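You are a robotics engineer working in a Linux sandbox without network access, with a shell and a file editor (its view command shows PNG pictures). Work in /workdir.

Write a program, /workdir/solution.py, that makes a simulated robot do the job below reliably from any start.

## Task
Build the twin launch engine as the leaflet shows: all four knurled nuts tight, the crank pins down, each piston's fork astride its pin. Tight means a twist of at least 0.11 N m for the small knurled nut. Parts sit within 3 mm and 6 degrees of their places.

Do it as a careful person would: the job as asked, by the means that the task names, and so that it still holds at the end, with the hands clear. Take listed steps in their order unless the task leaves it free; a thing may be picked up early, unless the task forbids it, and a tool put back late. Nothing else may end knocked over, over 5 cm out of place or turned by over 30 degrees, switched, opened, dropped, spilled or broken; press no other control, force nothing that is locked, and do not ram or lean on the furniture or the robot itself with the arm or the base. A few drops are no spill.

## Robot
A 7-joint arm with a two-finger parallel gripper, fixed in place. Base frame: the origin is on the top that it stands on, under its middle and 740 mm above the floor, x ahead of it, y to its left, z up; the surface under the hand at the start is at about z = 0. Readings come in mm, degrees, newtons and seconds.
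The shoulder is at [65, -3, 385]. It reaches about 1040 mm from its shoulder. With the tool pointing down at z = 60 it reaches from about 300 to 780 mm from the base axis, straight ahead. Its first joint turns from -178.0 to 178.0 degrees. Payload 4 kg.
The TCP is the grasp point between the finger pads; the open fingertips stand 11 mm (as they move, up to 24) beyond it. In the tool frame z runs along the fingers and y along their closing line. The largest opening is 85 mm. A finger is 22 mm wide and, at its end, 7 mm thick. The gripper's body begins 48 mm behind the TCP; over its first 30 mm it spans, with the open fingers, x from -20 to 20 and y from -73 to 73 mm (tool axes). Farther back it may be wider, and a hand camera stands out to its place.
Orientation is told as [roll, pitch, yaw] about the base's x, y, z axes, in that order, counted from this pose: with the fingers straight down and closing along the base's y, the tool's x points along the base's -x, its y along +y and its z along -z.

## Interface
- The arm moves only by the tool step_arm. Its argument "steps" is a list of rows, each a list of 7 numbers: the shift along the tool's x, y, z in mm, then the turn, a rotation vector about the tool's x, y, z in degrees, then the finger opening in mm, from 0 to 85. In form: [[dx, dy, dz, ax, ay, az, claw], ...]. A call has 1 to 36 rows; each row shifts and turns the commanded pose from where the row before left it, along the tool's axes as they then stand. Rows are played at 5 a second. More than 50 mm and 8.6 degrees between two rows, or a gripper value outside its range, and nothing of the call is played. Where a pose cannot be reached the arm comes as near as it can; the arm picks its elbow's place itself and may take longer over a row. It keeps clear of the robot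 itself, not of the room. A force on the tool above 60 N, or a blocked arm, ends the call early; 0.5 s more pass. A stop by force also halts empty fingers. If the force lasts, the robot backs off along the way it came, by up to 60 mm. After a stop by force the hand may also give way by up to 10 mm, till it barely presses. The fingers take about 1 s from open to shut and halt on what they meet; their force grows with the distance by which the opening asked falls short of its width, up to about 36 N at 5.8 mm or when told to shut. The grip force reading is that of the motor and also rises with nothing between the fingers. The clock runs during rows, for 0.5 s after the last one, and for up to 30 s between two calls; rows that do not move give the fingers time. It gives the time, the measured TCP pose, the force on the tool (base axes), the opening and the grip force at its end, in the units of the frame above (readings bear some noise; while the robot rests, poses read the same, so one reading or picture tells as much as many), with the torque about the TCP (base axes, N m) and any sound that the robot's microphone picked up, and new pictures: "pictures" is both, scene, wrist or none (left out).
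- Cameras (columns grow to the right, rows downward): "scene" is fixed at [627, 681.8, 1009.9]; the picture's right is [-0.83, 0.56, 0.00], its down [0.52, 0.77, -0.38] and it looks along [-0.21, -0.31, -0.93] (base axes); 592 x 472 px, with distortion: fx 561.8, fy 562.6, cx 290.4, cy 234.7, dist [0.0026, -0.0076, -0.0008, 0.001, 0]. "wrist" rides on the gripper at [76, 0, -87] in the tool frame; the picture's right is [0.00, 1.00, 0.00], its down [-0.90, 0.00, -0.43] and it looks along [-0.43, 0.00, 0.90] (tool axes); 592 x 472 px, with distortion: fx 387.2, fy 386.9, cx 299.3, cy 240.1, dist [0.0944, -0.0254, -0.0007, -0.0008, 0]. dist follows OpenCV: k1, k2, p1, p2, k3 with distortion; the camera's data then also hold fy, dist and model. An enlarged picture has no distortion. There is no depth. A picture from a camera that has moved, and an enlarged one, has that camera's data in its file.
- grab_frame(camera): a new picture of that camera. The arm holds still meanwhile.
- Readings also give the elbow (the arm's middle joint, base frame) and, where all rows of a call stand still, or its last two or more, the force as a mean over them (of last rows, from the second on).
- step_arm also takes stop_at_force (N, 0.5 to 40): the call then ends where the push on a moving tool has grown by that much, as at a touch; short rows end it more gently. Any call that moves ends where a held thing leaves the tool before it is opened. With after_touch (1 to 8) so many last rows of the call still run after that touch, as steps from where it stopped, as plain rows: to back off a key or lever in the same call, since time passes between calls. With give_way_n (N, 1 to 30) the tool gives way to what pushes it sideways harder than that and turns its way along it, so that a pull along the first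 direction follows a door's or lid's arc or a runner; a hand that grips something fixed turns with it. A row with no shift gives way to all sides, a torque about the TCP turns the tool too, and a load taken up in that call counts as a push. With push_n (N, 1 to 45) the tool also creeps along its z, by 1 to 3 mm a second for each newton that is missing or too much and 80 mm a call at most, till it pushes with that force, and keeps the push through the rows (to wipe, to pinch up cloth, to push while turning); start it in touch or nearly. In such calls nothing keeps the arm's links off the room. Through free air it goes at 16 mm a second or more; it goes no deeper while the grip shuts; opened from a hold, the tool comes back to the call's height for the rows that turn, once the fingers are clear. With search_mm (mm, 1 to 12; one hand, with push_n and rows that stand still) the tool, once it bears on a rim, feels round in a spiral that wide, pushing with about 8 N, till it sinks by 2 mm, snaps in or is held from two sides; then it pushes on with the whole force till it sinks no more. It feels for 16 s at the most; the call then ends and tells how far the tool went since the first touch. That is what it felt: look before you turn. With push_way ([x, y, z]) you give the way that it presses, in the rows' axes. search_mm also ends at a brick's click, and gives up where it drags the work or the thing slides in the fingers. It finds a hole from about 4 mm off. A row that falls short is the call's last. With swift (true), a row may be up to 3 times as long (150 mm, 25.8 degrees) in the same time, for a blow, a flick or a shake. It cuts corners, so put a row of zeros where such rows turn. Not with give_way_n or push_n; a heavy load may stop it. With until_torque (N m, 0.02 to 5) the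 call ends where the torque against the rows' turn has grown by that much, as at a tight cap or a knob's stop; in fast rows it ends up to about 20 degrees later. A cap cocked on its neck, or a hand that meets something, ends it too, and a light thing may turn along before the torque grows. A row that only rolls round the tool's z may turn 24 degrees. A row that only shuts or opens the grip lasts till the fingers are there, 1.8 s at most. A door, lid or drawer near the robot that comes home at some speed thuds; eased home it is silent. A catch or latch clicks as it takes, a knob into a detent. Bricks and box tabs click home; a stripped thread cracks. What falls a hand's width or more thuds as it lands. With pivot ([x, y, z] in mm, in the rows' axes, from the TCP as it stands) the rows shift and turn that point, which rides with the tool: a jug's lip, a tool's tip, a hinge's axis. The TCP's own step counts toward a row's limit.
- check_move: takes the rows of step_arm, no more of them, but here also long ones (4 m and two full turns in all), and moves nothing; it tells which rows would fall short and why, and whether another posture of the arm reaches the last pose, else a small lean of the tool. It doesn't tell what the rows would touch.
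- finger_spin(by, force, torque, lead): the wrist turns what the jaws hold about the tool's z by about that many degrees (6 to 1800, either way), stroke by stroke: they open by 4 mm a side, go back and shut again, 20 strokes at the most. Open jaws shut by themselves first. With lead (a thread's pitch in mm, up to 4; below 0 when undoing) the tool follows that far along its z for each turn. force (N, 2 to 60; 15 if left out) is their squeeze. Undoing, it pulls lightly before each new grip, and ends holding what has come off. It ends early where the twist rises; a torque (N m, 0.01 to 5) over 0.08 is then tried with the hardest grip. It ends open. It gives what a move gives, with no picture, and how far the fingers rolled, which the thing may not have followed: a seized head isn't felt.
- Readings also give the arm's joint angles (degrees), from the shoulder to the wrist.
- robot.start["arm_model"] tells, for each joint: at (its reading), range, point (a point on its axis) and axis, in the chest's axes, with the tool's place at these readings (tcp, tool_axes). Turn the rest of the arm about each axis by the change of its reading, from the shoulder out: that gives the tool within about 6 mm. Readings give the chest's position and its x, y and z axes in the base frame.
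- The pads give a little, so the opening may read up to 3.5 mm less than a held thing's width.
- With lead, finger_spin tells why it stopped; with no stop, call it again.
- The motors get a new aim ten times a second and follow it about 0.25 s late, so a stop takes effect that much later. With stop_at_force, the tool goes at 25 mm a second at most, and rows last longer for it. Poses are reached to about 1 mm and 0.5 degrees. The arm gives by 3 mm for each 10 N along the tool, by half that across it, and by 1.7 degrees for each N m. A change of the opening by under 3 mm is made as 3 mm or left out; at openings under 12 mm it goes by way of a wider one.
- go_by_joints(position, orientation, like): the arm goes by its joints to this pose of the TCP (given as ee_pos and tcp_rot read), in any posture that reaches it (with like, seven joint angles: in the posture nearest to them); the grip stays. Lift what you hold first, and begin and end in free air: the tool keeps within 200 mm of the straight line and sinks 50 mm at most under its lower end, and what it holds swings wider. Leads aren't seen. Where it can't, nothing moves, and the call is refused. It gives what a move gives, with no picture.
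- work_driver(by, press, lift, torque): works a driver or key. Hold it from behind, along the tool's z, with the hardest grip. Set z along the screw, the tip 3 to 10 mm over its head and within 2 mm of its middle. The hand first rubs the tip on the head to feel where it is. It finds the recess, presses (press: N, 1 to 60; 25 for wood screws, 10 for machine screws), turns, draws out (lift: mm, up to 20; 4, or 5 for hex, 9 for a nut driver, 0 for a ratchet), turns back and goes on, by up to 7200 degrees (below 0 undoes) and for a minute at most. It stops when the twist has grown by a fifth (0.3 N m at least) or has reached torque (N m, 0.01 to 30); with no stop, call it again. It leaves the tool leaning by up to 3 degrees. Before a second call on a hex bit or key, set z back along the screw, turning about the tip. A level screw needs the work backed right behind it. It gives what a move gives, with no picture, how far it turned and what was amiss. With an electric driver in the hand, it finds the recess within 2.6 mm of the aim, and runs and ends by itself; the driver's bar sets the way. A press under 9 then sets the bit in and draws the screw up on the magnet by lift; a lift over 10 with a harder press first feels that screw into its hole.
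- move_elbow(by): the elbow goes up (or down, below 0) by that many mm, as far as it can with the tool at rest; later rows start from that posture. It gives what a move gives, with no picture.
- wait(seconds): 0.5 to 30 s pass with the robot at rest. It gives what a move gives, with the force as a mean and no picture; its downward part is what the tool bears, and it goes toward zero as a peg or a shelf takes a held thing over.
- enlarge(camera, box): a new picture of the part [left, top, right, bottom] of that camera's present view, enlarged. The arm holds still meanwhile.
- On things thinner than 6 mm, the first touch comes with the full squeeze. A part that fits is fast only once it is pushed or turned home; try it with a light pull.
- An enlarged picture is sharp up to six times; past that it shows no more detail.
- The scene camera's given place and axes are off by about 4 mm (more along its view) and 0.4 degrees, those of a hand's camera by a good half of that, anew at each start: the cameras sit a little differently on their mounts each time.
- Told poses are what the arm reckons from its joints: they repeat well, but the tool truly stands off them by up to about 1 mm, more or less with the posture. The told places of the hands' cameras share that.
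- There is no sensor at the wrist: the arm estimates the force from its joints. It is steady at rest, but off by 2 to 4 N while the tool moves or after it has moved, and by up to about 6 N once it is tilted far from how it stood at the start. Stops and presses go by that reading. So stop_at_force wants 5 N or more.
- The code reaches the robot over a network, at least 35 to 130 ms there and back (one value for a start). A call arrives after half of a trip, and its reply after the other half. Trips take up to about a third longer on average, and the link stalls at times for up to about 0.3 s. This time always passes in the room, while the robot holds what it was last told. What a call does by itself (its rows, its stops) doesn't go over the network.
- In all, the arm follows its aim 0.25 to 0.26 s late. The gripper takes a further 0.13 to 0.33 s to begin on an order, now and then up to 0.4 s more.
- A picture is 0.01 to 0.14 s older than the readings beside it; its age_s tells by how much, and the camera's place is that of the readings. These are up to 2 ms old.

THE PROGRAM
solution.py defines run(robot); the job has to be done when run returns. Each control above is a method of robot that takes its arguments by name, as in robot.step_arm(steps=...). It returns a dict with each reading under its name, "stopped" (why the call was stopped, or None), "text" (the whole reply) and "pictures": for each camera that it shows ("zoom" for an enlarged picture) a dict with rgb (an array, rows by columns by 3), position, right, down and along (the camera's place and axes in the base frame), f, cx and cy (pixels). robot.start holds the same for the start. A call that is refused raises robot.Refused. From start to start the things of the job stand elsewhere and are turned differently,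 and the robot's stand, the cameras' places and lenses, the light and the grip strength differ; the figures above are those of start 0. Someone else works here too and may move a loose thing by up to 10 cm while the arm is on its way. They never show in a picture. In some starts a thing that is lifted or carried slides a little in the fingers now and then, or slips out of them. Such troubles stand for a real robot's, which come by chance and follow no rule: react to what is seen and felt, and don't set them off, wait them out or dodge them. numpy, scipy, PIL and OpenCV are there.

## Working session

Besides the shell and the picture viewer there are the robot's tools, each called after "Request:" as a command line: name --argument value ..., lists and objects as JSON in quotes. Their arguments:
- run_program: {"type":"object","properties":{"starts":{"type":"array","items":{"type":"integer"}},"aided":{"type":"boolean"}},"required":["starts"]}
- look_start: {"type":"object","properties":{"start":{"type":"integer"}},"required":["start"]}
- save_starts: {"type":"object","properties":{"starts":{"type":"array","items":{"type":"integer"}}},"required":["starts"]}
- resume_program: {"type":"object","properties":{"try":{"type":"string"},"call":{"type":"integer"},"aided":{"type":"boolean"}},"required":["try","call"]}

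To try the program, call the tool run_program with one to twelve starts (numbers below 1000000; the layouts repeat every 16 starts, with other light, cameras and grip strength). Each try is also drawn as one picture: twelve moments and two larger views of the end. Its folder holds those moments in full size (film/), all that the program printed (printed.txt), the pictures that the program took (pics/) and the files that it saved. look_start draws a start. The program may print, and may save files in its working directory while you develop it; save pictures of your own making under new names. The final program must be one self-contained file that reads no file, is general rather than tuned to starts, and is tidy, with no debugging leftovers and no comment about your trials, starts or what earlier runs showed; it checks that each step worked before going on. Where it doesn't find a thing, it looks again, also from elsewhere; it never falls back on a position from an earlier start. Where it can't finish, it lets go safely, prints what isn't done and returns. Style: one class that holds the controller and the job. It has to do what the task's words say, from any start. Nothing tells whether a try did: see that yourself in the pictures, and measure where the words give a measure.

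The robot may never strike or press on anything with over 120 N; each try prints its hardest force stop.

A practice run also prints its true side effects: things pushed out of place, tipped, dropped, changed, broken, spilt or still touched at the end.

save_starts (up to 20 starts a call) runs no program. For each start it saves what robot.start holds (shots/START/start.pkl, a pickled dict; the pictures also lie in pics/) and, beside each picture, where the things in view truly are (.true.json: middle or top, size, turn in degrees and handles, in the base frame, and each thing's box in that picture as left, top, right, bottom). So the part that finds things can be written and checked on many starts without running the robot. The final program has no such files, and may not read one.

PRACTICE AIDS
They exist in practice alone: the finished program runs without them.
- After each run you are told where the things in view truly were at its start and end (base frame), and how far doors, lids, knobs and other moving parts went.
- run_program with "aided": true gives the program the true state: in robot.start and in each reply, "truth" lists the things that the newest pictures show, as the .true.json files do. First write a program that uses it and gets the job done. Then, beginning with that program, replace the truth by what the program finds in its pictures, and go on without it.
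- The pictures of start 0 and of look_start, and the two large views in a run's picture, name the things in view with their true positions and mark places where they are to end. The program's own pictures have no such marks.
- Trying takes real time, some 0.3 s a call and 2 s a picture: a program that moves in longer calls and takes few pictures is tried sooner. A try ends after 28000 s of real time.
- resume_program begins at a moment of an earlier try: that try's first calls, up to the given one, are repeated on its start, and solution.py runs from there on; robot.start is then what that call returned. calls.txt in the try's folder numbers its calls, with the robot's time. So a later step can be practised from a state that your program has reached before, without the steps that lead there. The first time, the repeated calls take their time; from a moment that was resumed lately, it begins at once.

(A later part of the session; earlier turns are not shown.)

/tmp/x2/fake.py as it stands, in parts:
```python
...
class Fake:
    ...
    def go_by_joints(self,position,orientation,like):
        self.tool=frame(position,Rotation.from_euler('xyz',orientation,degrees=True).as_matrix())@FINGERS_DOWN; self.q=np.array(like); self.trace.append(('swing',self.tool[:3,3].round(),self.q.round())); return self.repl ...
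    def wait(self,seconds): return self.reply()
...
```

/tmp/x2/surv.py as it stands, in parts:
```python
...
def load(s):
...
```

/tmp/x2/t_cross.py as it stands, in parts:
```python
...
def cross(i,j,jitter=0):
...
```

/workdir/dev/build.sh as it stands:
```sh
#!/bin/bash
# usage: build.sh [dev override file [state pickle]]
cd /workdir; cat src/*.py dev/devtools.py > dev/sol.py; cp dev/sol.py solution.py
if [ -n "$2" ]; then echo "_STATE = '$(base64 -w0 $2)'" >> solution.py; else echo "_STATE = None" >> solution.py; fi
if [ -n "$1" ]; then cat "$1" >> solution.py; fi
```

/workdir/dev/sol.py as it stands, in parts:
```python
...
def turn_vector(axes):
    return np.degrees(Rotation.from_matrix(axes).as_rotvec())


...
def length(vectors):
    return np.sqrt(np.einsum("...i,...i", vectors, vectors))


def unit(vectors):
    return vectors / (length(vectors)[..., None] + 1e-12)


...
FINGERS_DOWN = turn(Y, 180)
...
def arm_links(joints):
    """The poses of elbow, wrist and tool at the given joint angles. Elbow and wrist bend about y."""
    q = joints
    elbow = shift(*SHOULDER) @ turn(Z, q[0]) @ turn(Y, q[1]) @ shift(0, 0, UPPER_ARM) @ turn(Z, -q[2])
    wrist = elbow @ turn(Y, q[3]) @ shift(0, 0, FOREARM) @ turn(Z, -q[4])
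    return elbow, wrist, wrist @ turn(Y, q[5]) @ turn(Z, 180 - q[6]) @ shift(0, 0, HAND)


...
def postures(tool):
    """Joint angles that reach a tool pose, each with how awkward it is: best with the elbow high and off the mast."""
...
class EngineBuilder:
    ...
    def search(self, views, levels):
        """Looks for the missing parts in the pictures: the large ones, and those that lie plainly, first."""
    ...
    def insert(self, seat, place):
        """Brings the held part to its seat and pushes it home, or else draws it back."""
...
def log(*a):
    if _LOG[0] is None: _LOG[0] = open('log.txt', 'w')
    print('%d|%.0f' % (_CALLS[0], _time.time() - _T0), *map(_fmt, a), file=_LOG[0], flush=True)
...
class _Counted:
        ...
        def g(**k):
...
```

```bash
cd /workdir; cp bak/final_061.py solution.py; cat runs/064_start135/log.txt | cut -c1-200; python - <<'E'
import pickle,numpy as np,cv2
ims=[]
for n in range(4):
    rgb,pose,f,c,kit=pickle.load(open(f'runs/064_start135/wall{n}.pkl','rb')); im=rgb.copy()
    p=(np.array([203,-169,743])-pose[:3,3])@pose[:3,:3]; u=p[:2]/p[2]*f+c
    cv2.circle(im,tuple(int(x) for x in u),int(50*f/p[2]) if np.isscalar(f) else 20,(255,0,255),1); ims.append(cv2.resize(im,(592,472)))
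cv2.imwrite('/tmp/w.png',np.vstack([np.hstack(ims[:2]),np.hstack(ims[2:])])[...,::-1])
E
```

```text
20|17 kit 0.48 [457.0 -2.08 0.04] [-1.38 -0.12 1.90] [-0.03 0.14 0.15]
21|20    ! refused go_by_joints it found no way there; nothing moved
21|20   ref 4 [5.00 16.00 -2.00 110.0 1.00 54.0 112.0] [74.0 59.0 48.0 90.0 59.0 106.0 -18.00]
22|21    ! refused go_by_joints it found no way there; nothing moved
22|21   ref 3 [39.0 37.0 22.0 101.0 31.0 80.0 47.0] [74.0 59.0 48.0 90.0 59.0 106.0 -18.00]
25|25 True 412 [509.4 188.6 499.7] [-0.33 -0.81 0.49] [67.0 53.0 34.0 91.0 -114.0 -115.0 157.0]
26|31    ! refused go_by_joints it found no way there; nothing moved
26|31   ref 4 [18.00 15.00 1.00 85.0 -0.00 75.0 24.0] [77.0 76.0 37.0 120.0 52.0 112.0 -110.0]
27|32    ! refused go_by_joints it found no way there; nothing moved
27|32   ref 3 [47.0 45.0 19.00 103.0 26.0 94.0 -44.0] [77.0 76.0 37.0 120.0 52.0 112.0 -110.0]
27|32    ! refused go_by_joints it found no way there; nothing moved
27|32   ref 2 [47.0 45.0 19.00 103.0 26.0 94.0 -44.0] [62.0 61.0 28.0 111.0 39.0 103.0 -77.0]
29|33    ! refused go_by_joints it found no way there; nothing moved
29|33   ref 2 [62.0 60.0 28.0 112.0 40.0 103.0 -77.0] [77.0 76.0 37.0 120.0 52.0 112.0 -110.0]
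30|34    ! refused go_by_joints it found no way there; nothing moved
30|34   ref 1 [70.0 67.0 34.0 117.0 46.0 107.0 -93.0] [77.0 76.0 37.0 120.0 52.0 112.0 -110.0]
33|35 True 434 [360.5 188.8 450.4] [-0.19 -0.79 0.58] [78.0 76.0 39.0 121.0 53.0 111.0 -109.0]
35|38 True 498 [399.0 98.4 400.4] [-0.38 -0.51 0.77] [71.0 79.0 38.0 122.0 51.0 108.0 -67.0]
37|40 True 129 [411.8 348.6 600.2] [0.04 -0.96 0.27] [89.0 59.0 50.0 89.0 69.0 111.0 -73.0]
```

View /tmp/w.png

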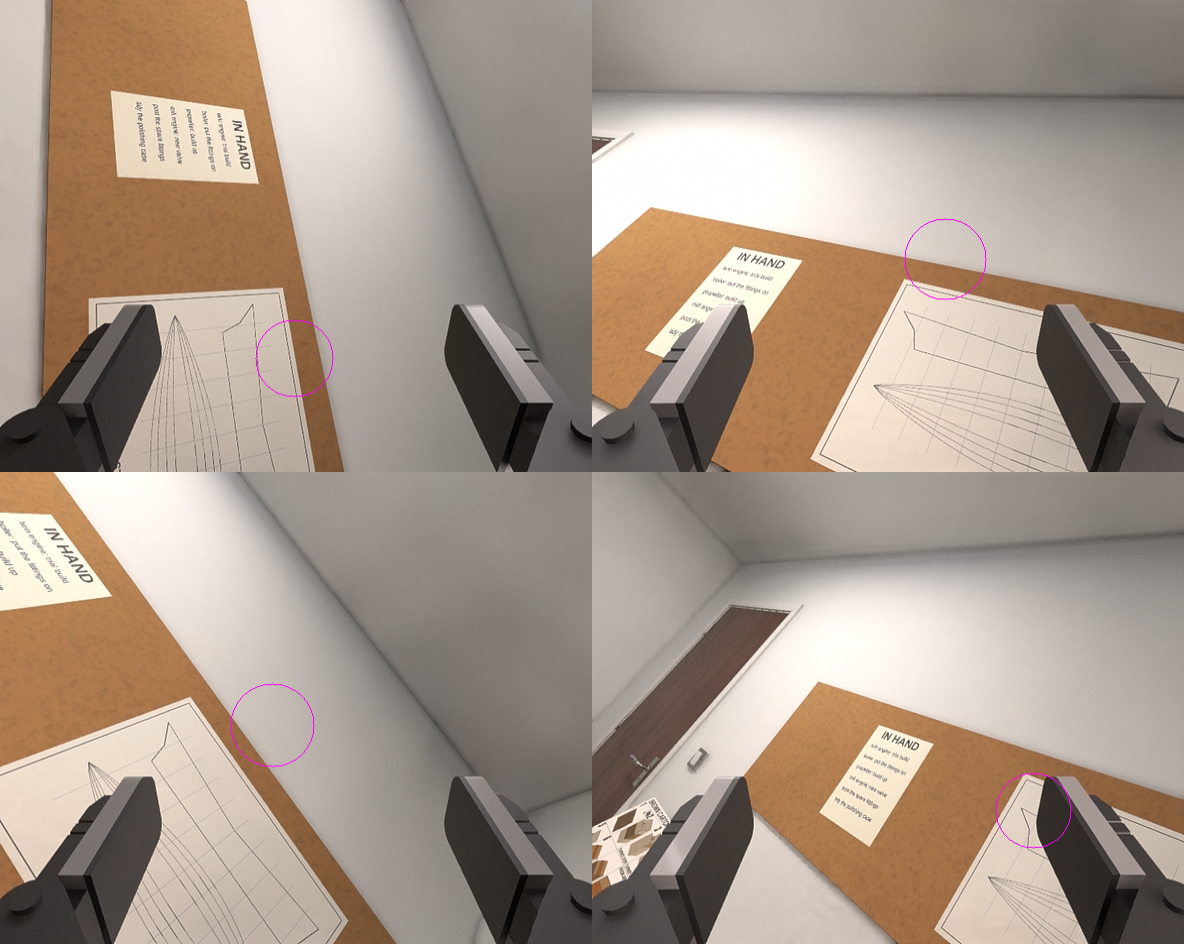

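```bash
cd /workdir; cat > solution.py <<'E'
def run(robot):
    print(robot.start["text"])
    robot.grab_frame(camera="scene")
E
cat runs/061_start135/pics/751_zoom.json; echo; cat runs/061_start135/pics/766_zoom.json; ls -d runs/05[2-7]_start* | awk -F'start' '$2%16==7'
```

```text
{"position": [267.8, 36.8, 192.2], "right": [0.8087, 0.5881, -0.0024], "down": [0.4844, -0.6685, -0.5643], "along": [-0.3336, 0.4552, -0.8256], "f": 900.9, "cx": 284.0, "cy": 30.8, "age_s": 0.022}
{"position": [397.6, 239.5, 193.9], "right": [0.4999, 0.8661, -0.0031], "down": [0.713, -0.4135, -0.5662], "along": [-0.4916, 0.2809, -0.8242], "f": 884.1, "cx": 289.7, "cy": 38.1, "age_s": 0.036}runs/052_start87
runs/055_start103
```

Request:
resume_program --try "061_start135" --call 697

```text
start 135: the program ran to its end; ended at 1468 s after 1 calls; force stops 0; side effects: lt cyl0 is still touched; picture: runs/065_start135/film.png
truly, at the start (base frame, mm): bright twin crank middle [554.0, 96.0, 30.0], turned 135.0 degrees; brass bearing keep middle [763.0, -196.0, 18.0], turned 38.0 degrees; brass bearing keep middle [716.0, -123.0, 18.0], turned 172.0 degrees; maroon disc wheel middle [381.0, 217.0, 48.0], turned 57.0 degrees; turned pillar middle [665.0, -81.0, 61.0], turned 135.0 degrees; turned pillar middle [630.0, -116.0, 61.0], turned 135.0 degrees; turned pillar middle [632.0, -48.0, 61.0], turned 135.0 degrees; turned pillar middle [597.0, -83.0, 61.0], turned 135.0 degrees; maroon cylinder platform middle [601.0, -229.0, 24.0], turned 135.0 degrees; lagged cylinder middle [236.0, 76.0, 38.0], turned -148.0 degrees; fork-ended piston middle [283.0, 99.0, 87.0], turned 135.0 degrees; brass gland head middle [300.0, 152.0, 23.0], turned -21.0 degrees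; lagged cylinder middle [303.0, 343.0, 38.0], turned -94.0 degrees; fork-ended piston middle [219.0, 163.0, 87.0], turned 135.0 degrees; brass gland head middle [230.0, 236.0, 23.0], turned 80.0 degrees; small knurled nut middle [739.0, -65.0, 18.0], turned 159.0 degrees
truly, at the end (base frame, mm): bright twin crank middle [447.0, 5.0, 62.0], turned 135.0 degrees; brass bearing keep middle [500.0, -47.0, 72.0], turned 135.0 degrees; maroon disc wheel middle [378.0, 74.0, 64.0], turned -44.0 degrees; turned pillar middle [411.0, 12.0, 85.0], turned 141.0 degrees; turned pillar middle [441.0, 42.0, 85.0], turned 34.0 degrees; turned pillar middle [472.0, -49.0, 85.0], turned 92.0 degrees; turned pillar middle [501.0, -19.0, 85.0], turned 167.0 degrees; maroon cylinder platform middle [456.0, -3.0, 129.0], turned 135.0 degrees; lagged cylinder middle [237.0, 77.0, 316.0], turned -148.0 degrees; fork-ended piston middle [283.0, 99.0, 87.0], turned 135.0 degrees; brass gland head middle [301.0, 152.0, 23.0], turned -21.0 degrees; lagged cylinder middle [303.0, 343.0, 38.0], turned -94.0 degrees; fork-ended piston middle [219.0, 163.0, 87.0], turned 135.0 degrees; brass gland head middle [231.0, 236.0, 23.0], turned 80.0 degrees; small knurled nut middle [515.0, -32.0, 84.0], turned 83.0 degrees; small knurled nut middle [485.0, -62.0, 84.0], turned 88.0 degrees
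time: 1468.1
ee_pos: [245.4, 66.2, 339.9]
tcp_rot: [0.2, 59.8, -53.6]
ft_force: [-1.2, -2.3, -0.9]
ft_torque: [0.11, -0.4, -0.48]
opening: 36.8
finger_force: 39.1
joint angles: [-51.9, 34.8, -39.6, 116.8, -17.2, 82.3, 144.3]
elbow: [200.9, -190.1, 733.0]
joints allow a turn about the tool's z of: [360.0, -160.0]
chest position: [0.1, 0.1, 384.8]
chest axes: [[1.0, 0.0, 0.0], [0.0, 1.0, 0.0], [0.0, 0.0, 1.0]]
```

```bash
cd /workdir; cp bak/final_061.py solution.py; ls runs/065_start135/pics
```

```text
753_scene.json
753_scene.png
```

```bash
cd /workdir; python - <<'E'
import sys; sys.path.insert(0,'dev')
from sol import *
np.set_printoptions(precision=0,suppress=True)
a=np.array([-51.9, 34.8, -39.6, 116.8, -17.2, 82.3, 144.3]); b=np.array([-48.2, 32.1, -20.2, 116.3, 49.9, 5.4, 55.4])
pa,pb=arm_links(a)[2][:3,3],arm_links(b)[2][:3,3]
for s in np.linspace(0,1,9):
    p=arm_links(a+s*(b-a))[2][:3,3]; print(s,p,round(length(np.cross(p-pa,unit(pb-pa)))),round(min(pa[2],pb[2])-p[2]))
E
cat > dev/ex_sw.py <<'E'


def run(robot):
    a = np.array(robot.start["joint angles"], float); b = np.array([-48.2, 32.1, -20.2, 116.3, 49.9, 5.4, 55.4])
    def go(q, show=True):
        tool = arm_links(q)[2]; t0 = robot.wait(seconds=0.5)["time"]
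        try:
            r = robot.go_by_joints(position=tool[:3, 3].tolist(), like=q.tolist(), orientation=Rotation.from_matrix((tool @ FINGERS_DOWN)[:3, :3]).as_euler("xyz", degrees=True).tolist())
        except robot.Refused as e:
            print("refused", e); return
        print(round(r["time"] - t0, 1), r["joint angles"], r["elbow"], [l for l in r["text"].split("\n") if not l.startswith(_USUAL)])
    for s in np.linspace(0, 1, 5)[1:]: go(a + s * (b - a))
    for s in np.linspace(1, 0, 5)[1:]: go(a + s * (b - a))
    print("single"); go(b)
E
dev/build.sh dev/ex_sw.py
```

```text
0.0 [251.  62. 336.] 0 -120
0.125 [271.  18. 277.] 46 -62
0.25 [296. -33. 231.] 78 -16
0.375 [328. -88. 198.] 96 17
0.5 [ 364. -143.  180.] 99 36
0.625 [ 404. -191.  174.] 89 41
0.75 [ 447. -230.  180.] 67 35
0.875 [ 488. -257.  195.] 36 20
1.0 [ 527. -269.  215.] 0 0
```

Request:
resume_program --try "061_start135" --call 697

```text
start 135: the program ran to its end; ended at 1500 s after 18 calls; force stops 0; side effects: lt cyl0 is still touched; picture: runs/066_start135/film.png
truly, at the start (base frame, mm): bright twin crank middle [554.0, 96.0, 30.0], turned 135.0 degrees; brass bearing keep middle [763.0, -196.0, 18.0], turned 38.0 degrees; brass bearing keep middle [716.0, -123.0, 18.0], turned 172.0 degrees; maroon disc wheel middle [381.0, 217.0, 48.0], turned 57.0 degrees; turned pillar middle [665.0, -81.0, 61.0], turned 135.0 degrees; turned pillar middle [630.0, -116.0, 61.0], turned 135.0 degrees; turned pillar middle [632.0, -48.0, 61.0], turned 135.0 degrees; turned pillar middle [597.0, -83.0, 61.0], turned 135.0 degrees; maroon cylinder platform middle [601.0, -229.0, 24.0], turned 135.0 degrees; lagged cylinder middle [236.0, 76.0, 38.0], turned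 -148.0 degrees; fork-ended piston middle [283.0, 99.0, 87.0], turned 135.0 degrees; brass gland head middle [300.0, 152.0, 23.0], turned -21.0 degrees; lagged cylinder middle [303.0, 343.0, 38.0], turned -94.0 degrees; fork-ended piston middle [219.0, 163.0, 87.0], turned 135.0 degrees; brass gland head middle [230.0, 236.0, 23.0], turned 80.0 degrees; small knurled nut middle [739.0, -65.0, 18.0], turned 159.0 degrees
truly, at the end (base frame, mm): bright twin crank middle [447.0, 5.0, 62.0], turned 135.0 degrees; brass bearing keep middle [500.0, -47.0, 72.0], turned 135.0 degrees; maroon disc wheel middle [378.0, 74.0, 64.0], turned -44.0 degrees; turned pillar middle [411.0, 12.0, 85.0], turned 141.0 degrees; turned pillar middle [441.0, 42.0, 85.0], turned 34.0 degrees; turned pillar middle [472.0, -49.0, 85.0], turned 92.0 degrees; turned pillar middle [501.0, -19.0, 85.0], turned 167.0 degrees; maroon cylinder platform middle [456.0, -3.0, 129.0], turned 135.0 degrees; lagged cylinder middle [533.0, -286.0, 195.0], turned 158.0 degrees; fork-ended piston middle [283.0, 99.0, 87.0], turned 135.0 degrees; brass gland head middle [301.0, 152.0, 23.0], turned -21.0 degrees; lagged cylinder middle [303.0, 343.0, 38.0], turned -94.0 degrees; fork-ended piston middle [219.0, 163.0, 87.0], turned 135.0 degrees; brass gland head middle [231.0, 236.0, 23.0], turned 80.0 degrees; small knurled nut middle [515.0, -32.0, 84.0], turned 83.0 degrees; small knurled nut middle [485.0, -62.0, 84.0], turned 88.0 degrees
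1.9 [-50.8, 35.3, -34.7, 115.7, 0.4, 63.2, 121.7] [206.9, -190.0, 730.1] []
1.9 [-50.0, 34.5, -29.8, 115.5, 17.0, 44.2, 99.7] [206.0, -184.9, 734.0] []
1.8 [-48.6, 33.4, -24.3, 115.7, 33.1, 24.7, 77.9] [206.9, -176.0, 737.9] []
1.9 [-48.0, 32.6, -19.8, 115.7, 49.5, 5.4, 55.9] [205.9, -171.0, 740.1] []
1.8 [-49.7, 33.6, -25.6, 115.7, 34.3, 24.7, 76.7] [205.1, -179.9, 737.0] []
1.9 [-50.1, 34.4, -30.0, 115.6, 16.9, 44.1, 99.6] [205.9, -184.1, 733.9] []
1.9 [-51.2, 35.2, -34.9, 115.8, 0.3, 63.0, 121.7] [204.9, -191.2, 731.0] []
1.9 [-52.3, 36.1, -40.0, 115.8, -16.4, 82.2, 143.6] [204.0, -198.0, 726.9] []
single
7.2 [-48.1, 32.6, -19.8, 115.6, 47.0, 5.4, 58.7] [206.0, -170.9, 740.2] ['the upper arm leant on something, up to 57 N', 'hardest press of base, trunk or arm so far: 57 N']
```

```bash
cd /workdir; cp bak/final_061.py solution.py; ls runs/066_start135/film
```

```text
00_1465s.png
01_1465s.png
02_1465s.png
03_1465s.png
04_1465s.png
05_1465s.png
06_1500s.png
07_1500s.png
08_1500s.png
09_1500s.png
10_1500s.png
11_1500s.png
```

```bash
cd /workdir; cat > dev/ex_sw.py <<'E'


def run(robot):
    a = np.array(robot.start["joint angles"], float); b = np.array([-48.2, 32.1, -20.2, 116.3, 49.9, 5.4, 55.4])
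    now = [a]
    def go(q, show=True):
        tool = arm_links(q)[2]
        P = np.array([arm_links(now[0] + s * (q - now[0]))[2][:3, 3] for s in np.linspace(0, 1, 21)])
        off, sink = length(np.cross(P - P[0], unit(P[-1] - P[0]))).max(), min(P[0, 2], P[-1, 2]) - P[:, 2].min()
        o = Rotation.from_matrix((tool @ FINGERS_DOWN)[:3, :3]).as_euler("xyz", degrees=True).tolist()
        t0 = robot.wait(seconds=0.5)["time"]
        try:
            r = robot.go_by_joints(position=tool[:3, 3].tolist(), like=q.tolist(), orientation=o)
        except robot.Refused as e:
            print("refused", round(off), round(sink)); return
        extra = [l[:60] for l in r["text"].split("\n") if not l.startswith(_USUAL + ('hardest', 'stops'))]
        if show or extra: print("travel %.0f off %.0f sink %.0f q5 %.0f: %.1f s" % (np.abs(q - now[0]).max(), off, sink, q[5], r["time"] - t0), (np.array(r["joint angles"]) - q).round().tolist(), extra)
        now[0] = np.array(r["joint angles"], float)
    def back(q):
        for p in np.linspace(now[0], q, 5)[1:]: go(p, False)
    for s in (0.5, 0.7, 0.8, 0.9, 0.95):
        go(a + s * (b - a)); back(a)
    print("from further on")
    for s0, s1 in ((0.15, 1.0), (0.3, 1.0), (0.5, 1.0), (0.3, 1.2), (0.1, 1.15)):
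        back(a + s0 * (b - a)); go(a + s1 * (b - a))
E
dev/build.sh dev/ex_sw.py
```

```text
(no output)
```

Request:
resume_program --try "061_start135" --call 697

```text
start 135: the program ran to its end; ended at 1639 s after 100 calls; force stops 0; side effects: lt cyl0 is still touched; picture: runs/067_start135/film.png
truly, at the start (base frame, mm): bright twin crank middle [554.0, 96.0, 30.0], turned 135.0 degrees; brass bearing keep middle [763.0, -196.0, 18.0], turned 38.0 degrees; brass bearing keep middle [716.0, -123.0, 18.0], turned 172.0 degrees; maroon disc wheel middle [381.0, 217.0, 48.0], turned 57.0 degrees; turned pillar middle [665.0, -81.0, 61.0], turned 135.0 degrees; turned pillar middle [630.0, -116.0, 61.0], turned 135.0 degrees; turned pillar middle [632.0, -48.0, 61.0], turned 135.0 degrees; turned pillar middle [597.0, -83.0, 61.0], turned 135.0 degrees; maroon cylinder platform middle [601.0, -229.0, 24.0], turned 135.0 degrees; lagged cylinder middle [236.0, 76.0, 38.0], turned -148.0 degrees; fork-ended piston middle [283.0, 99.0, 87.0], turned 135.0 degrees; brass gland head middle [300.0, 152.0, 23.0], turned -21.0 degrees; lagged cylinder middle [303.0, 343.0, 38.0], turned -94.0 degrees; fork-ended piston middle [219.0, 163.0, 87.0], turned 135.0 degrees; brass gland head middle [230.0, 236.0, 23.0], turned 80.0 degrees; small knurled nut middle [739.0, -65.0, 18.0], turned 159.0 degrees
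truly, at the end (base frame, mm): bright twin crank middle [447.0, 5.0, 62.0], turned 135.0 degrees; brass bearing keep middle [500.0, -47.0, 72.0], turned 135.0 degrees; maroon disc wheel middle [378.0, 74.0, 64.0], turned -44.0 degrees; turned pillar middle [411.0, 12.0, 85.0], turned 141.0 degrees; turned pillar middle [441.0, 42.0, 85.0], turned 34.0 degrees; turned pillar middle [472.0, -49.0, 85.0], turned 92.0 degrees; turned pillar middle [501.0, -19.0, 85.0], turned 167.0 degrees; maroon cylinder platform middle [456.0, -3.0, 129.0], turned 135.0 degrees; lagged cylinder middle [574.0, -282.0, 222.0], turned 151.0 degrees; fork-ended piston middle [283.0, 99.0, 87.0], turned 135.0 degrees; brass gland head middle [301.0, 152.0, 23.0], turned -21.0 degrees; lagged cylinder middle [303.0, 343.0, 38.0], turned -94.0 degrees; fork-ended piston middle [219.0, 163.0, 87.0], turned 135.0 degrees; brass gland head middle [231.0, 236.0, 23.0], turned 80.0 degrees; small knurled nut middle [515.0, -32.0, 84.0], turned 83.0 degrees; small knurled nut middle [485.0, -62.0, 84.0], turned 88.0 degrees
travel 44 off 30 sink 0 q5 44: 3.7 s [-0.0, 1.0, 0.0, -1.0, 0.0, 0.0, 1.0] []
travel 61 off 54 sink 3 q5 28: 5.2 s [1.0, 0.0, 2.0, -1.0, -1.0, -0.0, 1.0] []
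travel 70 off 68 sink 12 q5 21: 6.0 s [1.0, 0.0, 1.0, -0.0, -1.0, -1.0, 1.0] []
travel 79 off 84 sink 26 q5 13: 6.6 s [-0.0, 1.0, 0.0, -1.0, -1.0, 0.0, 1.0] []
travel 84 off 92 sink 34 q5 9: 7.1 s [1.0, 0.0, 1.0, -1.0, -3.0, -1.0, 3.0] []
from further on
travel 76 off 74 sink 43 q5 5: 5.8 s [0.0, 1.0, 0.0, -1.0, -3.0, -0.0, 3.0] []
travel 62 off 51 sink 40 q5 5: 4.6 s [0.0, 0.0, 1.0, -1.0, -6.0, -0.0, 6.0] []
travel 44 off 27 sink 5 q5 5: 3.2 s [0.0, 0.0, 0.0, -1.0, -1.0, -0.0, 2.0] []
travel 80 off 81 sink 40 q5 -10: 6.3 s [-1.0, 1.0, -1.0, -1.0, 0.0, 0.0, 0.0] []
travel 93 off 107 sink 72 q5 -6: 7.1 s [-1.0, 1.0, -1.0, -1.0, 0.0, 1.0, -0.0] ['the upper arm leant on something, up to 44 N']
```

```bash
cd /workdir; cp bak/final_061.py solution.py
```

```text
(no output)
```

```bash
cd /workdir; python - <<'E'
s=open('dev/ex_sw.py').read()
s=s[:s.index("    for s in (0.5, 0.7")]
s+='''    home = np.array([10, 20, 0, 100, 0, 60, 100.])
    for p in np.linspace(a, home, 6)[1:]: go(p, False)
    for joint, by in ((6, -22), (6, -60), (6, -120), (0, 22), (0, 50), (4, 45), (4, 90), (5, -45), (2, -40), (3, -35)):
        print('joint', joint, end=' '); go(home + by * np.eye(7)[joint]); go(home, False)
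    print('mixed', end=' '); go(home + (b - a) * 0.5); go(home, False)
    print('swivel', end=' '); go(postures(arm_links(home)[2])[2][1]); go(home, False)
'''
open('dev/ex_sw2.py','w').write(s)
E
dev/build.sh dev/ex_sw2.py
```

```text
(no output)
```

Request:
resume_program --try "061_start135" --call 697

```text
start 135: the program ran to its end; ended at 1585 s after 58 calls; force stops 0; side effects: lt cyl0 is still touched; picture: runs/068_start135/film.png
truly, at the start (base frame, mm): bright twin crank middle [554.0, 96.0, 30.0], turned 135.0 degrees; brass bearing keep middle [763.0, -196.0, 18.0], turned 38.0 degrees; brass bearing keep middle [716.0, -123.0, 18.0], turned 172.0 degrees; maroon disc wheel middle [381.0, 217.0, 48.0], turned 57.0 degrees; turned pillar middle [665.0, -81.0, 61.0], turned 135.0 degrees; turned pillar middle [630.0, -116.0, 61.0], turned 135.0 degrees; turned pillar middle [632.0, -48.0, 61.0], turned 135.0 degrees; turned pillar middle [597.0, -83.0, 61.0], turned 135.0 degrees; maroon cylinder platform middle [601.0, -229.0, 24.0], turned 135.0 degrees; lagged cylinder middle [236.0, 76.0, 38.0], turned -148.0 degrees; fork-ended piston middle [283.0, 99.0, 87.0], turned 135.0 degrees; brass gland head middle [300.0, 152.0, 23.0], turned -21.0 degrees; lagged cylinder middle [303.0, 343.0, 38.0], turned -94.0 degrees; fork-ended piston middle [219.0, 163.0, 87.0], turned 135.0 degrees; brass gland head middle [230.0, 236.0, 23.0], turned 80.0 degrees; small knurled nut middle [739.0, -65.0, 18.0], turned 159.0 degrees
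truly, at the end (base frame, mm): bright twin crank middle [447.0, 5.0, 62.0], turned 135.0 degrees; brass bearing keep middle [412.0, 41.0, 72.0], turned 135.0 degrees; brass bearing keep middle [500.0, -47.0, 72.0], turned 135.0 degrees; maroon disc wheel middle [378.0, 74.0, 64.0], turned -44.0 degrees; turned pillar middle [411.0, 12.0, 85.0], turned 141.0 degrees; turned pillar middle [441.0, 42.0, 85.0], turned 34.0 degrees; turned pillar middle [472.0, -49.0, 85.0], turned 92.0 degrees; turned pillar middle [501.0, -19.0, 85.0], turned 167.0 degrees; maroon cylinder platform middle [456.0, -3.0, 129.0], turned 135.0 degrees; lagged cylinder middle [474.0, 59.0, 290.0], turned -162.0 degrees; fork-ended piston middle [283.0, 99.0, 87.0], turned 135.0 degrees; brass gland head middle [301.0, 152.0, 23.0], turned -21.0 degrees; lagged cylinder middle [303.0, 343.0, 38.0], turned -94.0 degrees; brass gland head middle [231.0, 236.0, 23.0], turned 80.0 degrees; small knurled nut middle [515.0, -32.0, 84.0], turned 83.0 degrees; small knurled nut middle [485.0, -62.0, 84.0], turned 88.0 degrees
joint 6 travel 21 off 0 sink 0 q5 60: 2.0 s [0.0, 0.0, 0.0, -0.0, -0.0, 0.0, 1.0] []
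joint 6 travel 60 off 0 sink 0 q5 60: 3.8 s [-0.0, 0.0, -0.0, -0.0, 0.0, 0.0, 0.0] []
joint 6 travel 119 off 0 sink 0 q5 60: 6.7 s [1.0, -0.0, 2.0, 0.0, -1.0, -0.0, 1.0] []
joint 0 travel 24 off 8 sink 0 q5 60: 1.7 s [-1.0, -0.0, -1.0, 0.0, 0.0, -0.0, 0.0] []
joint 0 travel 52 off 39 sink 0 q5 60: 2.9 s [-3.0, 0.0, -4.0, -0.0, 2.0, 0.0, -1.0] []
joint 4 travel 44 off 20 sink 0 q5 60: 3.0 s [-1.0, 0.0, -1.0, -0.0, -0.0, 0.0, 0.0] []
joint 4 travel 89 off 78 sink 0 q5 60: 5.2 s [1.0, -0.0, 2.0, 0.0, 0.0, -1.0, -0.0] []
joint 5 travel 45 off 24 sink 0 q5 15: 3.0 s [-0.0, 0.0, -0.0, -0.0, 1.0, 0.0, -1.0] []
joint 2 travel 39 off 25 sink 0 q5 60: 2.5 s [0.0, 1.0, -0.0, -1.0, 1.0, 0.0, -0.0] []
joint 3 travel 35 off 25 sink 0 q5 60: 2.5 s [-2.0, 0.0, -3.0, -0.0, 2.0, 0.0, -1.0] []
mixed travel 44 off 29 sink 0 q5 22: 3.3 s [-0.0, -0.0, 0.0, 0.0, -1.0, 0.0, 1.0] []
swivel travel 43 off 10 sink 9 q5 63: 2.6 s [1.0, 1.0, 1.0, -1.0, 0.0, -0.0, 1.0] []
```

```bash
cd /workdir; cp bak/final_061.py solution.py
```

```text
(no output)
```

```bash
cd /workdir; python - <<'E'
import sys; sys.path.insert(0,'dev')
from sol import *
a=np.array([-51.9, 34.8, -39.6, 116.8, -17.2, 82.3, 144.3]); b=np.array([-48.2, 32.1, -20.2, 116.3, 49.9, 5.4, 55.4]); home = np.array([10, 20, 0, 100, 0, 60, 100.])
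def st(p,q,t):
    T=[arm_links(p+s*(q-p))[2] for s in np.linspace(0,1,41)]
    rot=sum(length(turn_vector((x.T@y)[:3,:3])) for x,y in zip(T,T[1:])); path=sum(length(x[:3,3]-y[:3,3]) for x,y in zip(T,T[1:]))
    print('t %.1f max %.0f norm %.0f rot %.0f net %.0f path %.0f'%(t,np.abs(q-p).max(),length(q-p),rot,length(turn_vector((T[0].T@T[-1])[:3,:3])),path))
for s0,s1,t in ((0,.25,1.9),(0,.5,3.7),(0,.7,5.2),(0,.8,6),(0,.9,6.6),(0,.95,7.1),(0,1,7.2),(.15,1,5.8),(.3,1,4.6),(.5,1,3.2),(.3,1.2,6.3),(.1,1.15,7.1)): st(a+s0*(b-a),a+s1*(b-a),t)
print()
for (j,by),t in zip(((6, -22), (6, -60), (6, -120), (0, 22), (0, 50), (4, 45), (4, 90), (5, -45), (2, -40), (3, -35)),(2,3.8,6.7,1.7,2.9,3,5.2,3,2.5,2.5)): st(home,home+by*np.eye(7)[j],t)
st(home,home+(b-a)*.5,3.3); st(home,postures(arm_links(home)[2])[2][1],2.6)
E
```

```text
t 1.9 max 22 norm 34 rot 33 net 33 path 149
t 3.7 max 44 norm 68 rot 63 net 61 path 289
t 5.2 max 62 norm 96 rot 83 net 79 path 388
t 6.0 max 71 norm 109 rot 91 net 86 path 432
t 6.6 max 80 norm 123 rot 100 net 91 path 472
t 7.1 max 84 norm 130 rot 104 net 93 path 490
t 7.2 max 89 norm 137 rot 107 net 95 path 508
t 5.8 max 76 norm 116 rot 87 net 79 path 417
t 4.6 max 62 norm 96 rot 68 net 63 path 329
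t 3.2 max 44 norm 68 rot 45 net 43 path 219
t 6.3 max 80 norm 123 rot 82 net 70 path 392
t 7.1 max 93 norm 144 rot 104 net 88 path 495

t 2.0 max 22 norm 22 rot 22 net 22 path 0
t 3.8 max 60 norm 60 rot 60 net 60 path 0
t 6.7 max 120 norm 120 rot 120 net 120 path 0
t 1.7 max 22 norm 22 rot 22 net 22 path 160
t 2.9 max 50 norm 50 rot 50 net 50 path 363
t 3.0 max 45 norm 45 rot 45 net 45 path 211
t 5.2 max 90 norm 90 rot 90 net 90 path 421
t 3.0 max 45 norm 45 rot 45 net 45 path 243
t 2.5 max 40 norm 40 rot 40 net 40 path 290
t 2.5 max 35 norm 35 rot 35 net 35 path 330
t 3.3 max 44 norm 68 rot 53 net 51 path 267
t 2.6 max 44 norm 61 rot 4 net 0 path 22
```

```bash
cd /workdir; python - <<'E'
s=open('dev/ex_sw.py').read()
s=s[:s.index("    for s in (0.5, 0.7")].replace("(np.array(r[\"joint angles\"]) - q).round().tolist(), extra","(np.array(r[\"joint angles\"]) - q).round().tolist(), extra, *([r['joint angles'], r['elbow'], r['ee_pos']] if r['stopped'] else [])")
s+='''    for s0, s1 in ((0, 0.98), (0.05, 1.0), (0.1, 1.0), (0.2, 1.1), (0.25, 1.15), (0.2, 1.25), (0, 1.1), (0, 1.3), (1.0, 0), (1.15, 0.1)):
        back(a + s0 * (b - a)); print(s0, s1, end=' '); go(a + s1 * (b - a))
'''
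open('dev/ex_sw2.py','w').write(s)
E
dev/build.sh dev/ex_sw2.py; python - <<'E'
import sys,glob,re; sys.path.insert(0,'dev')
from sol import *
R=[]
for f in glob.glob('runs/05[2-7]*/log.txt'):
    for l in open(f):
        m=re.search(r'ref \d \[(.*?)\] \[(.*?)\]',l)
        if m:
            p,q=(np.array(g.split(),float) for g in m.groups())
            P=np.array([arm_links(p+s*(q-p))[2][:3,3] for s in np.linspace(0,1,21)])
            R.append((length(np.cross(P-P[0],unit(P[-1]-P[0]))).max(),min(P[0,2],P[-1,2])-P[:,2].min(),np.abs(q-p).max()))
R=np.array(R); print(len(R),'refusals; with sink<50 and off<200:')
print(sorted(map(tuple,R[(R[:,1]<50)&(R[:,0]<200)].round().astype(int).tolist())))
print('sinks',np.percentile(R[R[:,0]<200,1],[0,5,10,25,50]).round())
E
```

```text
114 refusals; with sink<50 and off<200:
[(2, 0, 38), (4, 0, 72), (6, 0, 34), (7, 0, 34), (8, 0, 37), (8, 0, 42), (8, 0, 56), (8, 0, 67), (8, 0, 72), (9, 0, 35), (9, 0, 36), (9, 0, 36), (9, 0, 54), (10, 0, 48), (12, 0, 33), (13, 0, 74), (16, 5, 53), (20, 0, 34), (22, 0, 39), (22, 0, 146), (22, 4, 187), (23, 6, 103), (24, 0, 82), (24, 1, 149), (25, 3, 76), (25, 5, 69), (25, 5, 72), (25, 8, 102), (26, 4, 76), (28, 0, 39), (28, 0, 40), (28, 4, 71), (29, 0, 39), (30, 0, 39), (30, 3, 75), (30, 4, 72), (31, 4, 72), (31, 5, 74), (32, 0, 81), (35, 3, 72), (36, 0, 83), (36, 0, 149), (36, 5, 72), (39, 15, 143), (41, 2, 71), (42, 41, 250), (45, 1, 74), (45, 36, 219), (47, 2, 58), (47, 28, 84), (48, 12, 287), (52, 49, 81), (53, 0, 58), (55, 0, 75), (60, 33, 137), (60, 36, 137), (68, 44, 291), (70, 41, 112), (75, 50, 110), (76, 1, 75), (76, 2, 66), (80, 0, 81), (92, 1, 75), (93, 2, 73), (100, 3, 70), (104, 2, 77), (105, 2, 72), (105, 2, 73), (135, 0, 69), (149, 0, 95), (150, 36, 145), (151, 0, 134), (156, 4, 133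), (158, 40, 105), (162, 0, 101), (168, 3, 150), (171, 0, 157), (177, 0, 161), (194, 48, 118), (195, 4, 147)]
sinks [0. 0. 0. 0. 2.]
```

Request:
resume_program --try "061_start135" --call 697

```text
start 135: the program ran to its end; ended at 1642 s after 100 calls; force stops 0; side effects: lt cyl0 is still touched; picture: runs/069_start135/film.png
truly, at the start (base frame, mm): bright twin crank middle [554.0, 96.0, 30.0], turned 135.0 degrees; brass bearing keep middle [763.0, -196.0, 18.0], turned 38.0 degrees; brass bearing keep middle [716.0, -123.0, 18.0], turned 172.0 degrees; maroon disc wheel middle [381.0, 217.0, 48.0], turned 57.0 degrees; turned pillar middle [665.0, -81.0, 61.0], turned 135.0 degrees; turned pillar middle [630.0, -116.0, 61.0], turned 135.0 degrees; turned pillar middle [632.0, -48.0, 61.0], turned 135.0 degrees; turned pillar middle [597.0, -83.0, 61.0], turned 135.0 degrees; maroon cylinder platform middle [601.0, -229.0, 24.0], turned 135.0 degrees; lagged cylinder middle [236.0, 76.0, 38.0], turned -148.0 degrees; fork-ended piston middle [283.0, 99.0, 87.0], turned 135.0 degrees; brass gland head middle [300.0, 152.0, 23.0], turned -21.0 degrees; lagged cylinder middle [303.0, 343.0, 38.0], turned -94.0 degrees; fork-ended piston middle [219.0, 163.0, 87.0], turned 135.0 degrees; brass gland head middle [230.0, 236.0, 23.0], turned 80.0 degrees; small knurled nut middle [739.0, -65.0, 18.0], turned 159.0 degrees
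truly, at the end (base frame, mm): bright twin crank middle [447.0, 5.0, 62.0], turned 135.0 degrees; brass bearing keep middle [500.0, -47.0, 72.0], turned 135.0 degrees; maroon disc wheel middle [378.0, 74.0, 64.0], turned -44.0 degrees; turned pillar middle [411.0, 12.0, 85.0], turned 141.0 degrees; turned pillar middle [441.0, 42.0, 85.0], turned 34.0 degrees; turned pillar middle [472.0, -49.0, 85.0], turned 92.0 degrees; turned pillar middle [501.0, -19.0, 85.0], turned 167.0 degrees; maroon cylinder platform middle [456.0, -3.0, 129.0], turned 135.0 degrees; lagged cylinder middle [259.0, 33.0, 262.0], turned -154.0 degrees; fork-ended piston middle [283.0, 99.0, 87.0], turned 135.0 degrees; brass gland head middle [301.0, 152.0, 23.0], turned -21.0 degrees; lagged cylinder middle [303.0, 343.0, 38.0], turned -94.0 degrees; fork-ended piston middle [219.0, 163.0, 87.0], turned 135.0 degrees; brass gland head middle [231.0, 236.0, 23.0], turned 80.0 degrees; small knurled nut middle [515.0, -32.0, 84.0], turned 83.0 degrees; small knurled nut middle [485.0, -62.0, 84.0], turned 88.0 degrees
0 0.98 travel 87 off 96 sink 39 q5 7: 7.1 s [-0.0, 1.0, -0.0, -1.0, -0.0, 0.0, 1.0] []
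0.05 1.0 travel 84 off 90 sink 43 q5 5: 6.8 s [-0.0, 1.0, -0.0, -1.0, -5.0, 0.0, 5.0] []
0.1 1.0 travel 79 off 82 sink 44 q5 5: 6.3 s [0.0, 1.0, 0.0, -1.0, -1.0, -0.0, 1.0] []
0.2 1.1 travel 80 off 81 sink 62 q5 -2: 5.6 s [-1.0, 1.0, -1.0, -1.0, -6.0, 1.0, 7.0] []
0.25 1.15 travel 80 off 82 sink 56 q5 -6: 6.3 s [-2.0, 1.0, -3.0, -1.0, 3.0, 1.0, -2.0] []
0.2 1.25 refused 104 72
0 1.1 travel 98 off 116 sink 62 q5 -2: 4.1 s [-36.0, 18.0, -24.0, -0.0, -65.0, 49.0, 102.0] ['the upper arm leant on something, up to 64 N', 'stopped: the arm was blocked (upper arm on something outside'] [-83.7, 49.4, -42.3, 115.9, -8.7, 47.2, 148.8] [87.9, -315.1, 661.9] [349.7, -120.8, 192.5]
0 1.3 travel 115 off 148 sink 97 q5 -18: 5.3 s [-36.0, 19.0, -38.0, 9.0, -105.0, 42.0, 113.0] ['the upper arm leant on something, up to 73 N', 'stopped: the arm was blocked (upper arm on something outside'] [-83.3, 50.2, -52.3, 125.5, -34.7, 23.9, 141.7] [89.8, -319.0, 657.9] [448.6, -72.4, 229.1]
1.0 0 travel 87 off 98 sink 40 q5 82: 7.2 s [-0.0, 2.0, -1.0, -1.0, 1.0, -0.0, -1.0] ['the upper arm leant on something, up to 50 N']
1.15 0.1 travel 93 off 105 sink 67 q5 75: 7.7 s [-0.0, 1.0, -0.0, -1.0, 1.0, -0.0, -1.0] []
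```

```bash
cd /workdir; cp bak/final_061.py solution.py
```

```text
(no output)
```

```bash
cd /workdir; python - <<'E'
import sys,glob,re; sys.path.insert(0,'dev')
from sol import *
np.set_printoptions(precision=0,suppress=True,linewidth=200)
for f in sorted(glob.glob('runs/05[2-7]*/log.txt')):
    L=open(f).read().split('\n'); chain=[]
    for i,l in enumerate(L):
        m=re.search(r'^(\d+)\|\d+ +ref (\d) \[(.*?)\] \[(.*?)\]',l)
        if m:
            p,q=(np.array(g.split(),float) for g in m.groups()[2:])
            P=np.array([arm_links(p+s*(q-p))[2][:3,3] for s in np.linspace(0,1,21)])
            off,sink=length(np.cross(P-P[0],unit(P[-1]-P[0]))).max(),min(P[0,2],P[-1,2])-P[:,2].min()
            if off<110 and sink<30: print(f[5:-8],m[1],'h'+m[2],'%3.0f %2.0f'%(off,sink),p.astype(int),q.astype(int),P[-1].astype(int))
E
grep -n -B1 -A16 "def swing(" src/*.py | cut -c1-170
```

```text
052_start79 946 h3  35  3 [ -34   32  -87  123 -144  -61  -60] [-18  27 -44 112 -72  -2 -29] [623 232 362]
052_start79 947 h2   9  0 [ -23   30  -62  116 -108  -31  -43] [-18  27 -44 112 -72  -2 -29] [623 232 362]
052_start79 949 h3  36  5 [-18  28 -44 111 -72  -3 -28] [ -3  22   0 102   0  57   2] [472 -21 290]
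052_start79 949 h2   9  0 [-18  28 -44 111 -72  -3 -28] [-10  25 -22 107 -36  27 -13] [578 188 316]
052_start79 989 h3  30  4 [ -14   33  -86  121 -143  -62   59] [ -6  25 -43 115 -71  -4  28] [554 322 352]
052_start79 990 h2   7  0 [  -9   31  -63  116 -105  -34   44] [ -6  25 -43 115 -71  -4  28] [554 322 352]
052_start79 992 h3  26  4 [ -5  26 -42 113 -76  -4  33] [  2  18   0 108   0  54  -2] [444  13 291]
052_start79 992 h2   2  0 [ -5  26 -42 113 -76  -4  33] [ -1  22 -21 111 -38  25  15] [528 252 317]
052_start80 460 h3  47 28 [29 51  0 82 64 18  9] [  2  41   0 121 112 -66 -19] [362 272 251]
052_start80 460 h2   8  0 [29 51  0 82 64 18  9] [ 15  46   0 101  88 -24  -5] [637 285 178]
052_start84 115 h3  10  0 [ -3  57   1  77 -43   7  18] [  6  44   0 112 -91 -27  45] [602 -84 147]
052_start84 155 h3  76  1 [ 16  56  -2  79 -38   2  -6] [  53   42    0  116 -113  -38   36] [453 231 152]
052_start84 502 h3  36  0 [-25  57   1  78  28   1  28] [-31  41   0 118 111 -47 -28] [502 -19 182]
052_start85 754 h3  80  0 [ 38  51 -56 117 -26   8 136] [  45   50  -56  113 -107  -39  126] [123 489 154]
052_start87 861 h3 105  2 [ 95  28  88 121 147 -62 -88] [ 46  25  44 112  74  -3 -43] [667  65 377]
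052_start87 862 h2  29  0 [ 72  24  66 118 113 -30 -67] [ 46  25  44 112  74  -3 -43] [667  65 377]
052_start87 864 h3 105  2 [ 46  24  44 113  72  -2 -40] [ -3  22   0 103   0  56   3] [469 -21 285]
052_start88 899 h3  92  1 [ 79  26  94 126 150 -60 -38] [ 33  24  47 113  75  -1 -20] [ 651 -113  387]
052_start88 900 h2  28  0 [ 59  24  74 121 114 -32 -29] [ 33  24  47 113  75  -1 -20] [ 651 -113  387]
052_start88 902 h3 104  2 [ 35  23  48 114  77  -2 -21] [-12  23   0 101   0  57  -3] [470 -87 287]
052_start88 902 h2  30  0 [ 35  23  48 114  77  -2 -21] [ 11  23  24 108  38  28 -12] [ 565 -201  332]
052_start89 208 h3  32  0 [   0   41   63  137  118  -41 -117] [  2  37  50 133  37  -6 -63] [ 335 -340  205]
052_start92 525 h4  24  1 [ -6  26  -1 128   1  56   0] [ 14  69 -43  73  18 109 149] [319 197 210]
053_start77 987 h3   8  0 [ 43  13   0 105  46   8 -24] [ 15  11   0 124 102 -59 -52] [356 348 424]
055_start103 865 h3  30  3 [ -31   33  -89  123 -142  -62  152] [-17  27 -45 113 -71  -3  77] [611 246 357]
055_start103 866 h2   8  0 [ -22   31  -64  116 -106  -32  114] [-17  27 -45 113 -71  -3  77] [611 246 357]
055_start103 868 h3  31  5 [-15  28 -43 112 -71  -3  77] [ -3  22   0 103   0  56   3] [469 -21 285]
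055_start103 907 h3  31  4 [  -7   32  -87  122 -143  -62   61] [ -2  25 -43 115 -71  -4  29] [531 356 352]
055_start103 908 h2   9  0 [  -3   31  -64  117 -106  -34   44] [ -2  25 -43 115 -71  -4  29] [531 356 352]
055_start103 910 h3  25  5 [  0  26 -40 114 -72  -3  30] [  2  18   0 109   0  54  -2] [435  13 286]
055_start104 926 h3  41  2 [ -54   31  -88  123 -143  -62   35] [-33  27 -44 112 -72  -2  16] [664  78 362]
055_start104 927 h2  12  0 [ -42   32  -66  116 -105  -33   25] [-33  27 -44 112 -72  -2  16] [664  78 362]
055_start82 379 h3  76  2 [ -48   43  -60  136 -114  -40  132] [ -1  45 -30 110 -57   4  66] [554 297 174]
055_start82 380 h2  20  0 [-25  46 -46 122 -85 -19 100] [ -1  45 -30 110 -57   4  66] [554 297 174]
055_start83 184 h4  25  8 [-19  67   1  34   2  69 -18] [ -5  30   0 136  75 -24 -28] [455  87 177]
055_start90 877 h3  55  0 [ 56  23  95 128 151 -60 -85] [ 25  30  47 103  76  11 -40] [ 671 -241  433]
055_start90 878 h2  22  0 [ 43  25  74 116 115 -25 -63] [ 25  30  47 103  76  11 -40] [ 671 -241  433]
056_start97 473 h3  25  3 [-12  42   0  99  54  16 -12] [-39  36   0 127 110 -60 -20] [449   8 250]
056_start97 688 h3   8  0 [ 48  18  -8 130  50  44  50] [ 24  30  -4 122  83 -12  13] [477 296 211]
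056_start97 862 h3  24  0 [ 53  39  -3  83 -38  24  39] [ 76  29   0 117 -98 -58  41] [418 365 336]
057_start100 114 h3   9  0 [ -3  57  -1  75 -41   8  17] [  6  43   0 111 -95 -26  50] [607 -78 155]
057_start100 181 h3  16  5 [ 43  38   2 112 -58   1 -30] [  67   38    0  130 -106  -52   15] [392 183 208]
057_start105 193 h3   4  0 [  11   33   77  134  134  -48 -124] [-23  30  16 130  82  -4 -52] [ 398 -265  171]
057_start105 195 h3   8  0 [-26  29  13 130  82  -2 -51] [-57  26 -46 126  30  40  21] [ 352 -121  210]
057_start107 551 h4  22  4 [ 29  52   0  61  -1  82 -28] [  9  77   0  68 -39 104 159] [382 242 149]
057_start108 621 h4  22  0 [ -5  20   0 126   1  64   1] [ 11  64 -46  79  16 108 147] [302 186 245]
057_start111 1008 h3  93  2 [  97   28   98  127  147  -62 -110] [ 47  25  49 115  74  -3 -54] [649  19 369]
057_start111 1009 h2  28  0 [ 74  24  75 122 114 -31 -83] [ 47  25  49 115  74  -3 -54] [649  19 369]
057_start111 1011 h3 100  3 [ 47  23  49 116  70  -3 -49] [ -3  22   0 103   0  56   3] [469 -21 285]
057_start111 1050 h3  28  4 [ -14   32  -86  121 -143  -62   35] [ -6  25 -43 115 -72  -4  17] [554 322 351]
057_start111 1051 h2   6  0 [  -8   30  -61  116 -106  -33   25] [ -6  25 -43 115 -72  -4  17] [554 322 351]
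057_start111 1053 h3  25  5 [ -5  26 -41 114 -69  -4  14] [  2  18   0 108   0  54  -2] [444  13 291]
057_start117 809 h4  48 12 [  64   26    2  119   -1   52 -150] [  41   45  -61  110 -120  -44  137] [131 484 205]
057_start117 809 h3  39 15 [  64   26    2  119   -1   52 -150] [ 53  35 -30 114 -60   4  -7] [112 565 238]
057_start117 811 h3  36  0 [ 52  36 -30 114 -54   3 -12] [  41   45  -61  110 -120  -44  137] [131 484 205]
057_start117 811 h2  13  0 [ 52  36 -30 114 -54   3 -12] [ 47  41 -46 112 -87 -20  62] [147 579 228]
057_start98 345 h3  47  2 [ 37  39  62 139 117 -38 -66] [ 41  43  31 112  59   5 -33] [620  70 186]
057_start98 416 h3  53  0 [ 19  43  -1 105 -68  14   2] [  75   39    0  115 -102  -44   37] [382 390 209]
057_start99 155 h4  23  6 [-19  68  -1  33   4  70 -18] [ -6  30   0 136  73 -25 -26] [462  83 181]
057_start99 753 h3  45  1 [ 19  40   0 112 -54  -5 -60] [  44   53    0  114 -107  -79   13] [501  22 254]
src/50_arm.py-146-
src/50_arm.py:147:    def swing(self, goal, joints, halvings=4):
src/50_arm.py-148-        """A joint move. One that the robot refuses as too wide is made in halves."""
src/50_arm.py-149-        angles = Rotation.from_matrix((goal @ FINGERS_DOWN)[:3, :3]).as_euler("xyz", degrees=True)
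src/50_arm.py-150-        try:
src/50_arm.py-151-            reply = self.call("go_by_joints", position=goal[:3, 3].tolist(), orientation=angles.tolist(),
src/50_arm.py-152-                              like=joints.tolist())
src/50_arm.py-153-        except self.robot.Refused:
src/50_arm.py-154-            log("  ref", halvings, self.joints.round(), joints.round())
src/50_arm.py-155-            half = (self.joints + joints) / 2
src/50_arm.py-156-            return (halvings > 0 and self.swing_is_clear(self.tool, self.joints, joints)
src/50_arm.py-157-                    and self.swing(arm_links(half)[2], half, halvings - 1) and self.swing(goal, joints, halvings - 1))
src/50_arm.py-158-        if reply["stopped"]:
src/50_arm.py-159-            raise InterruptedError("the arm met something on its way")
src/50_arm.py-160-        self.aim = goal
src/50_arm.py-161-        return True
src/50_arm.py-162-
src/50_arm.py-163-    def raised(self, tool, joints, height):
```

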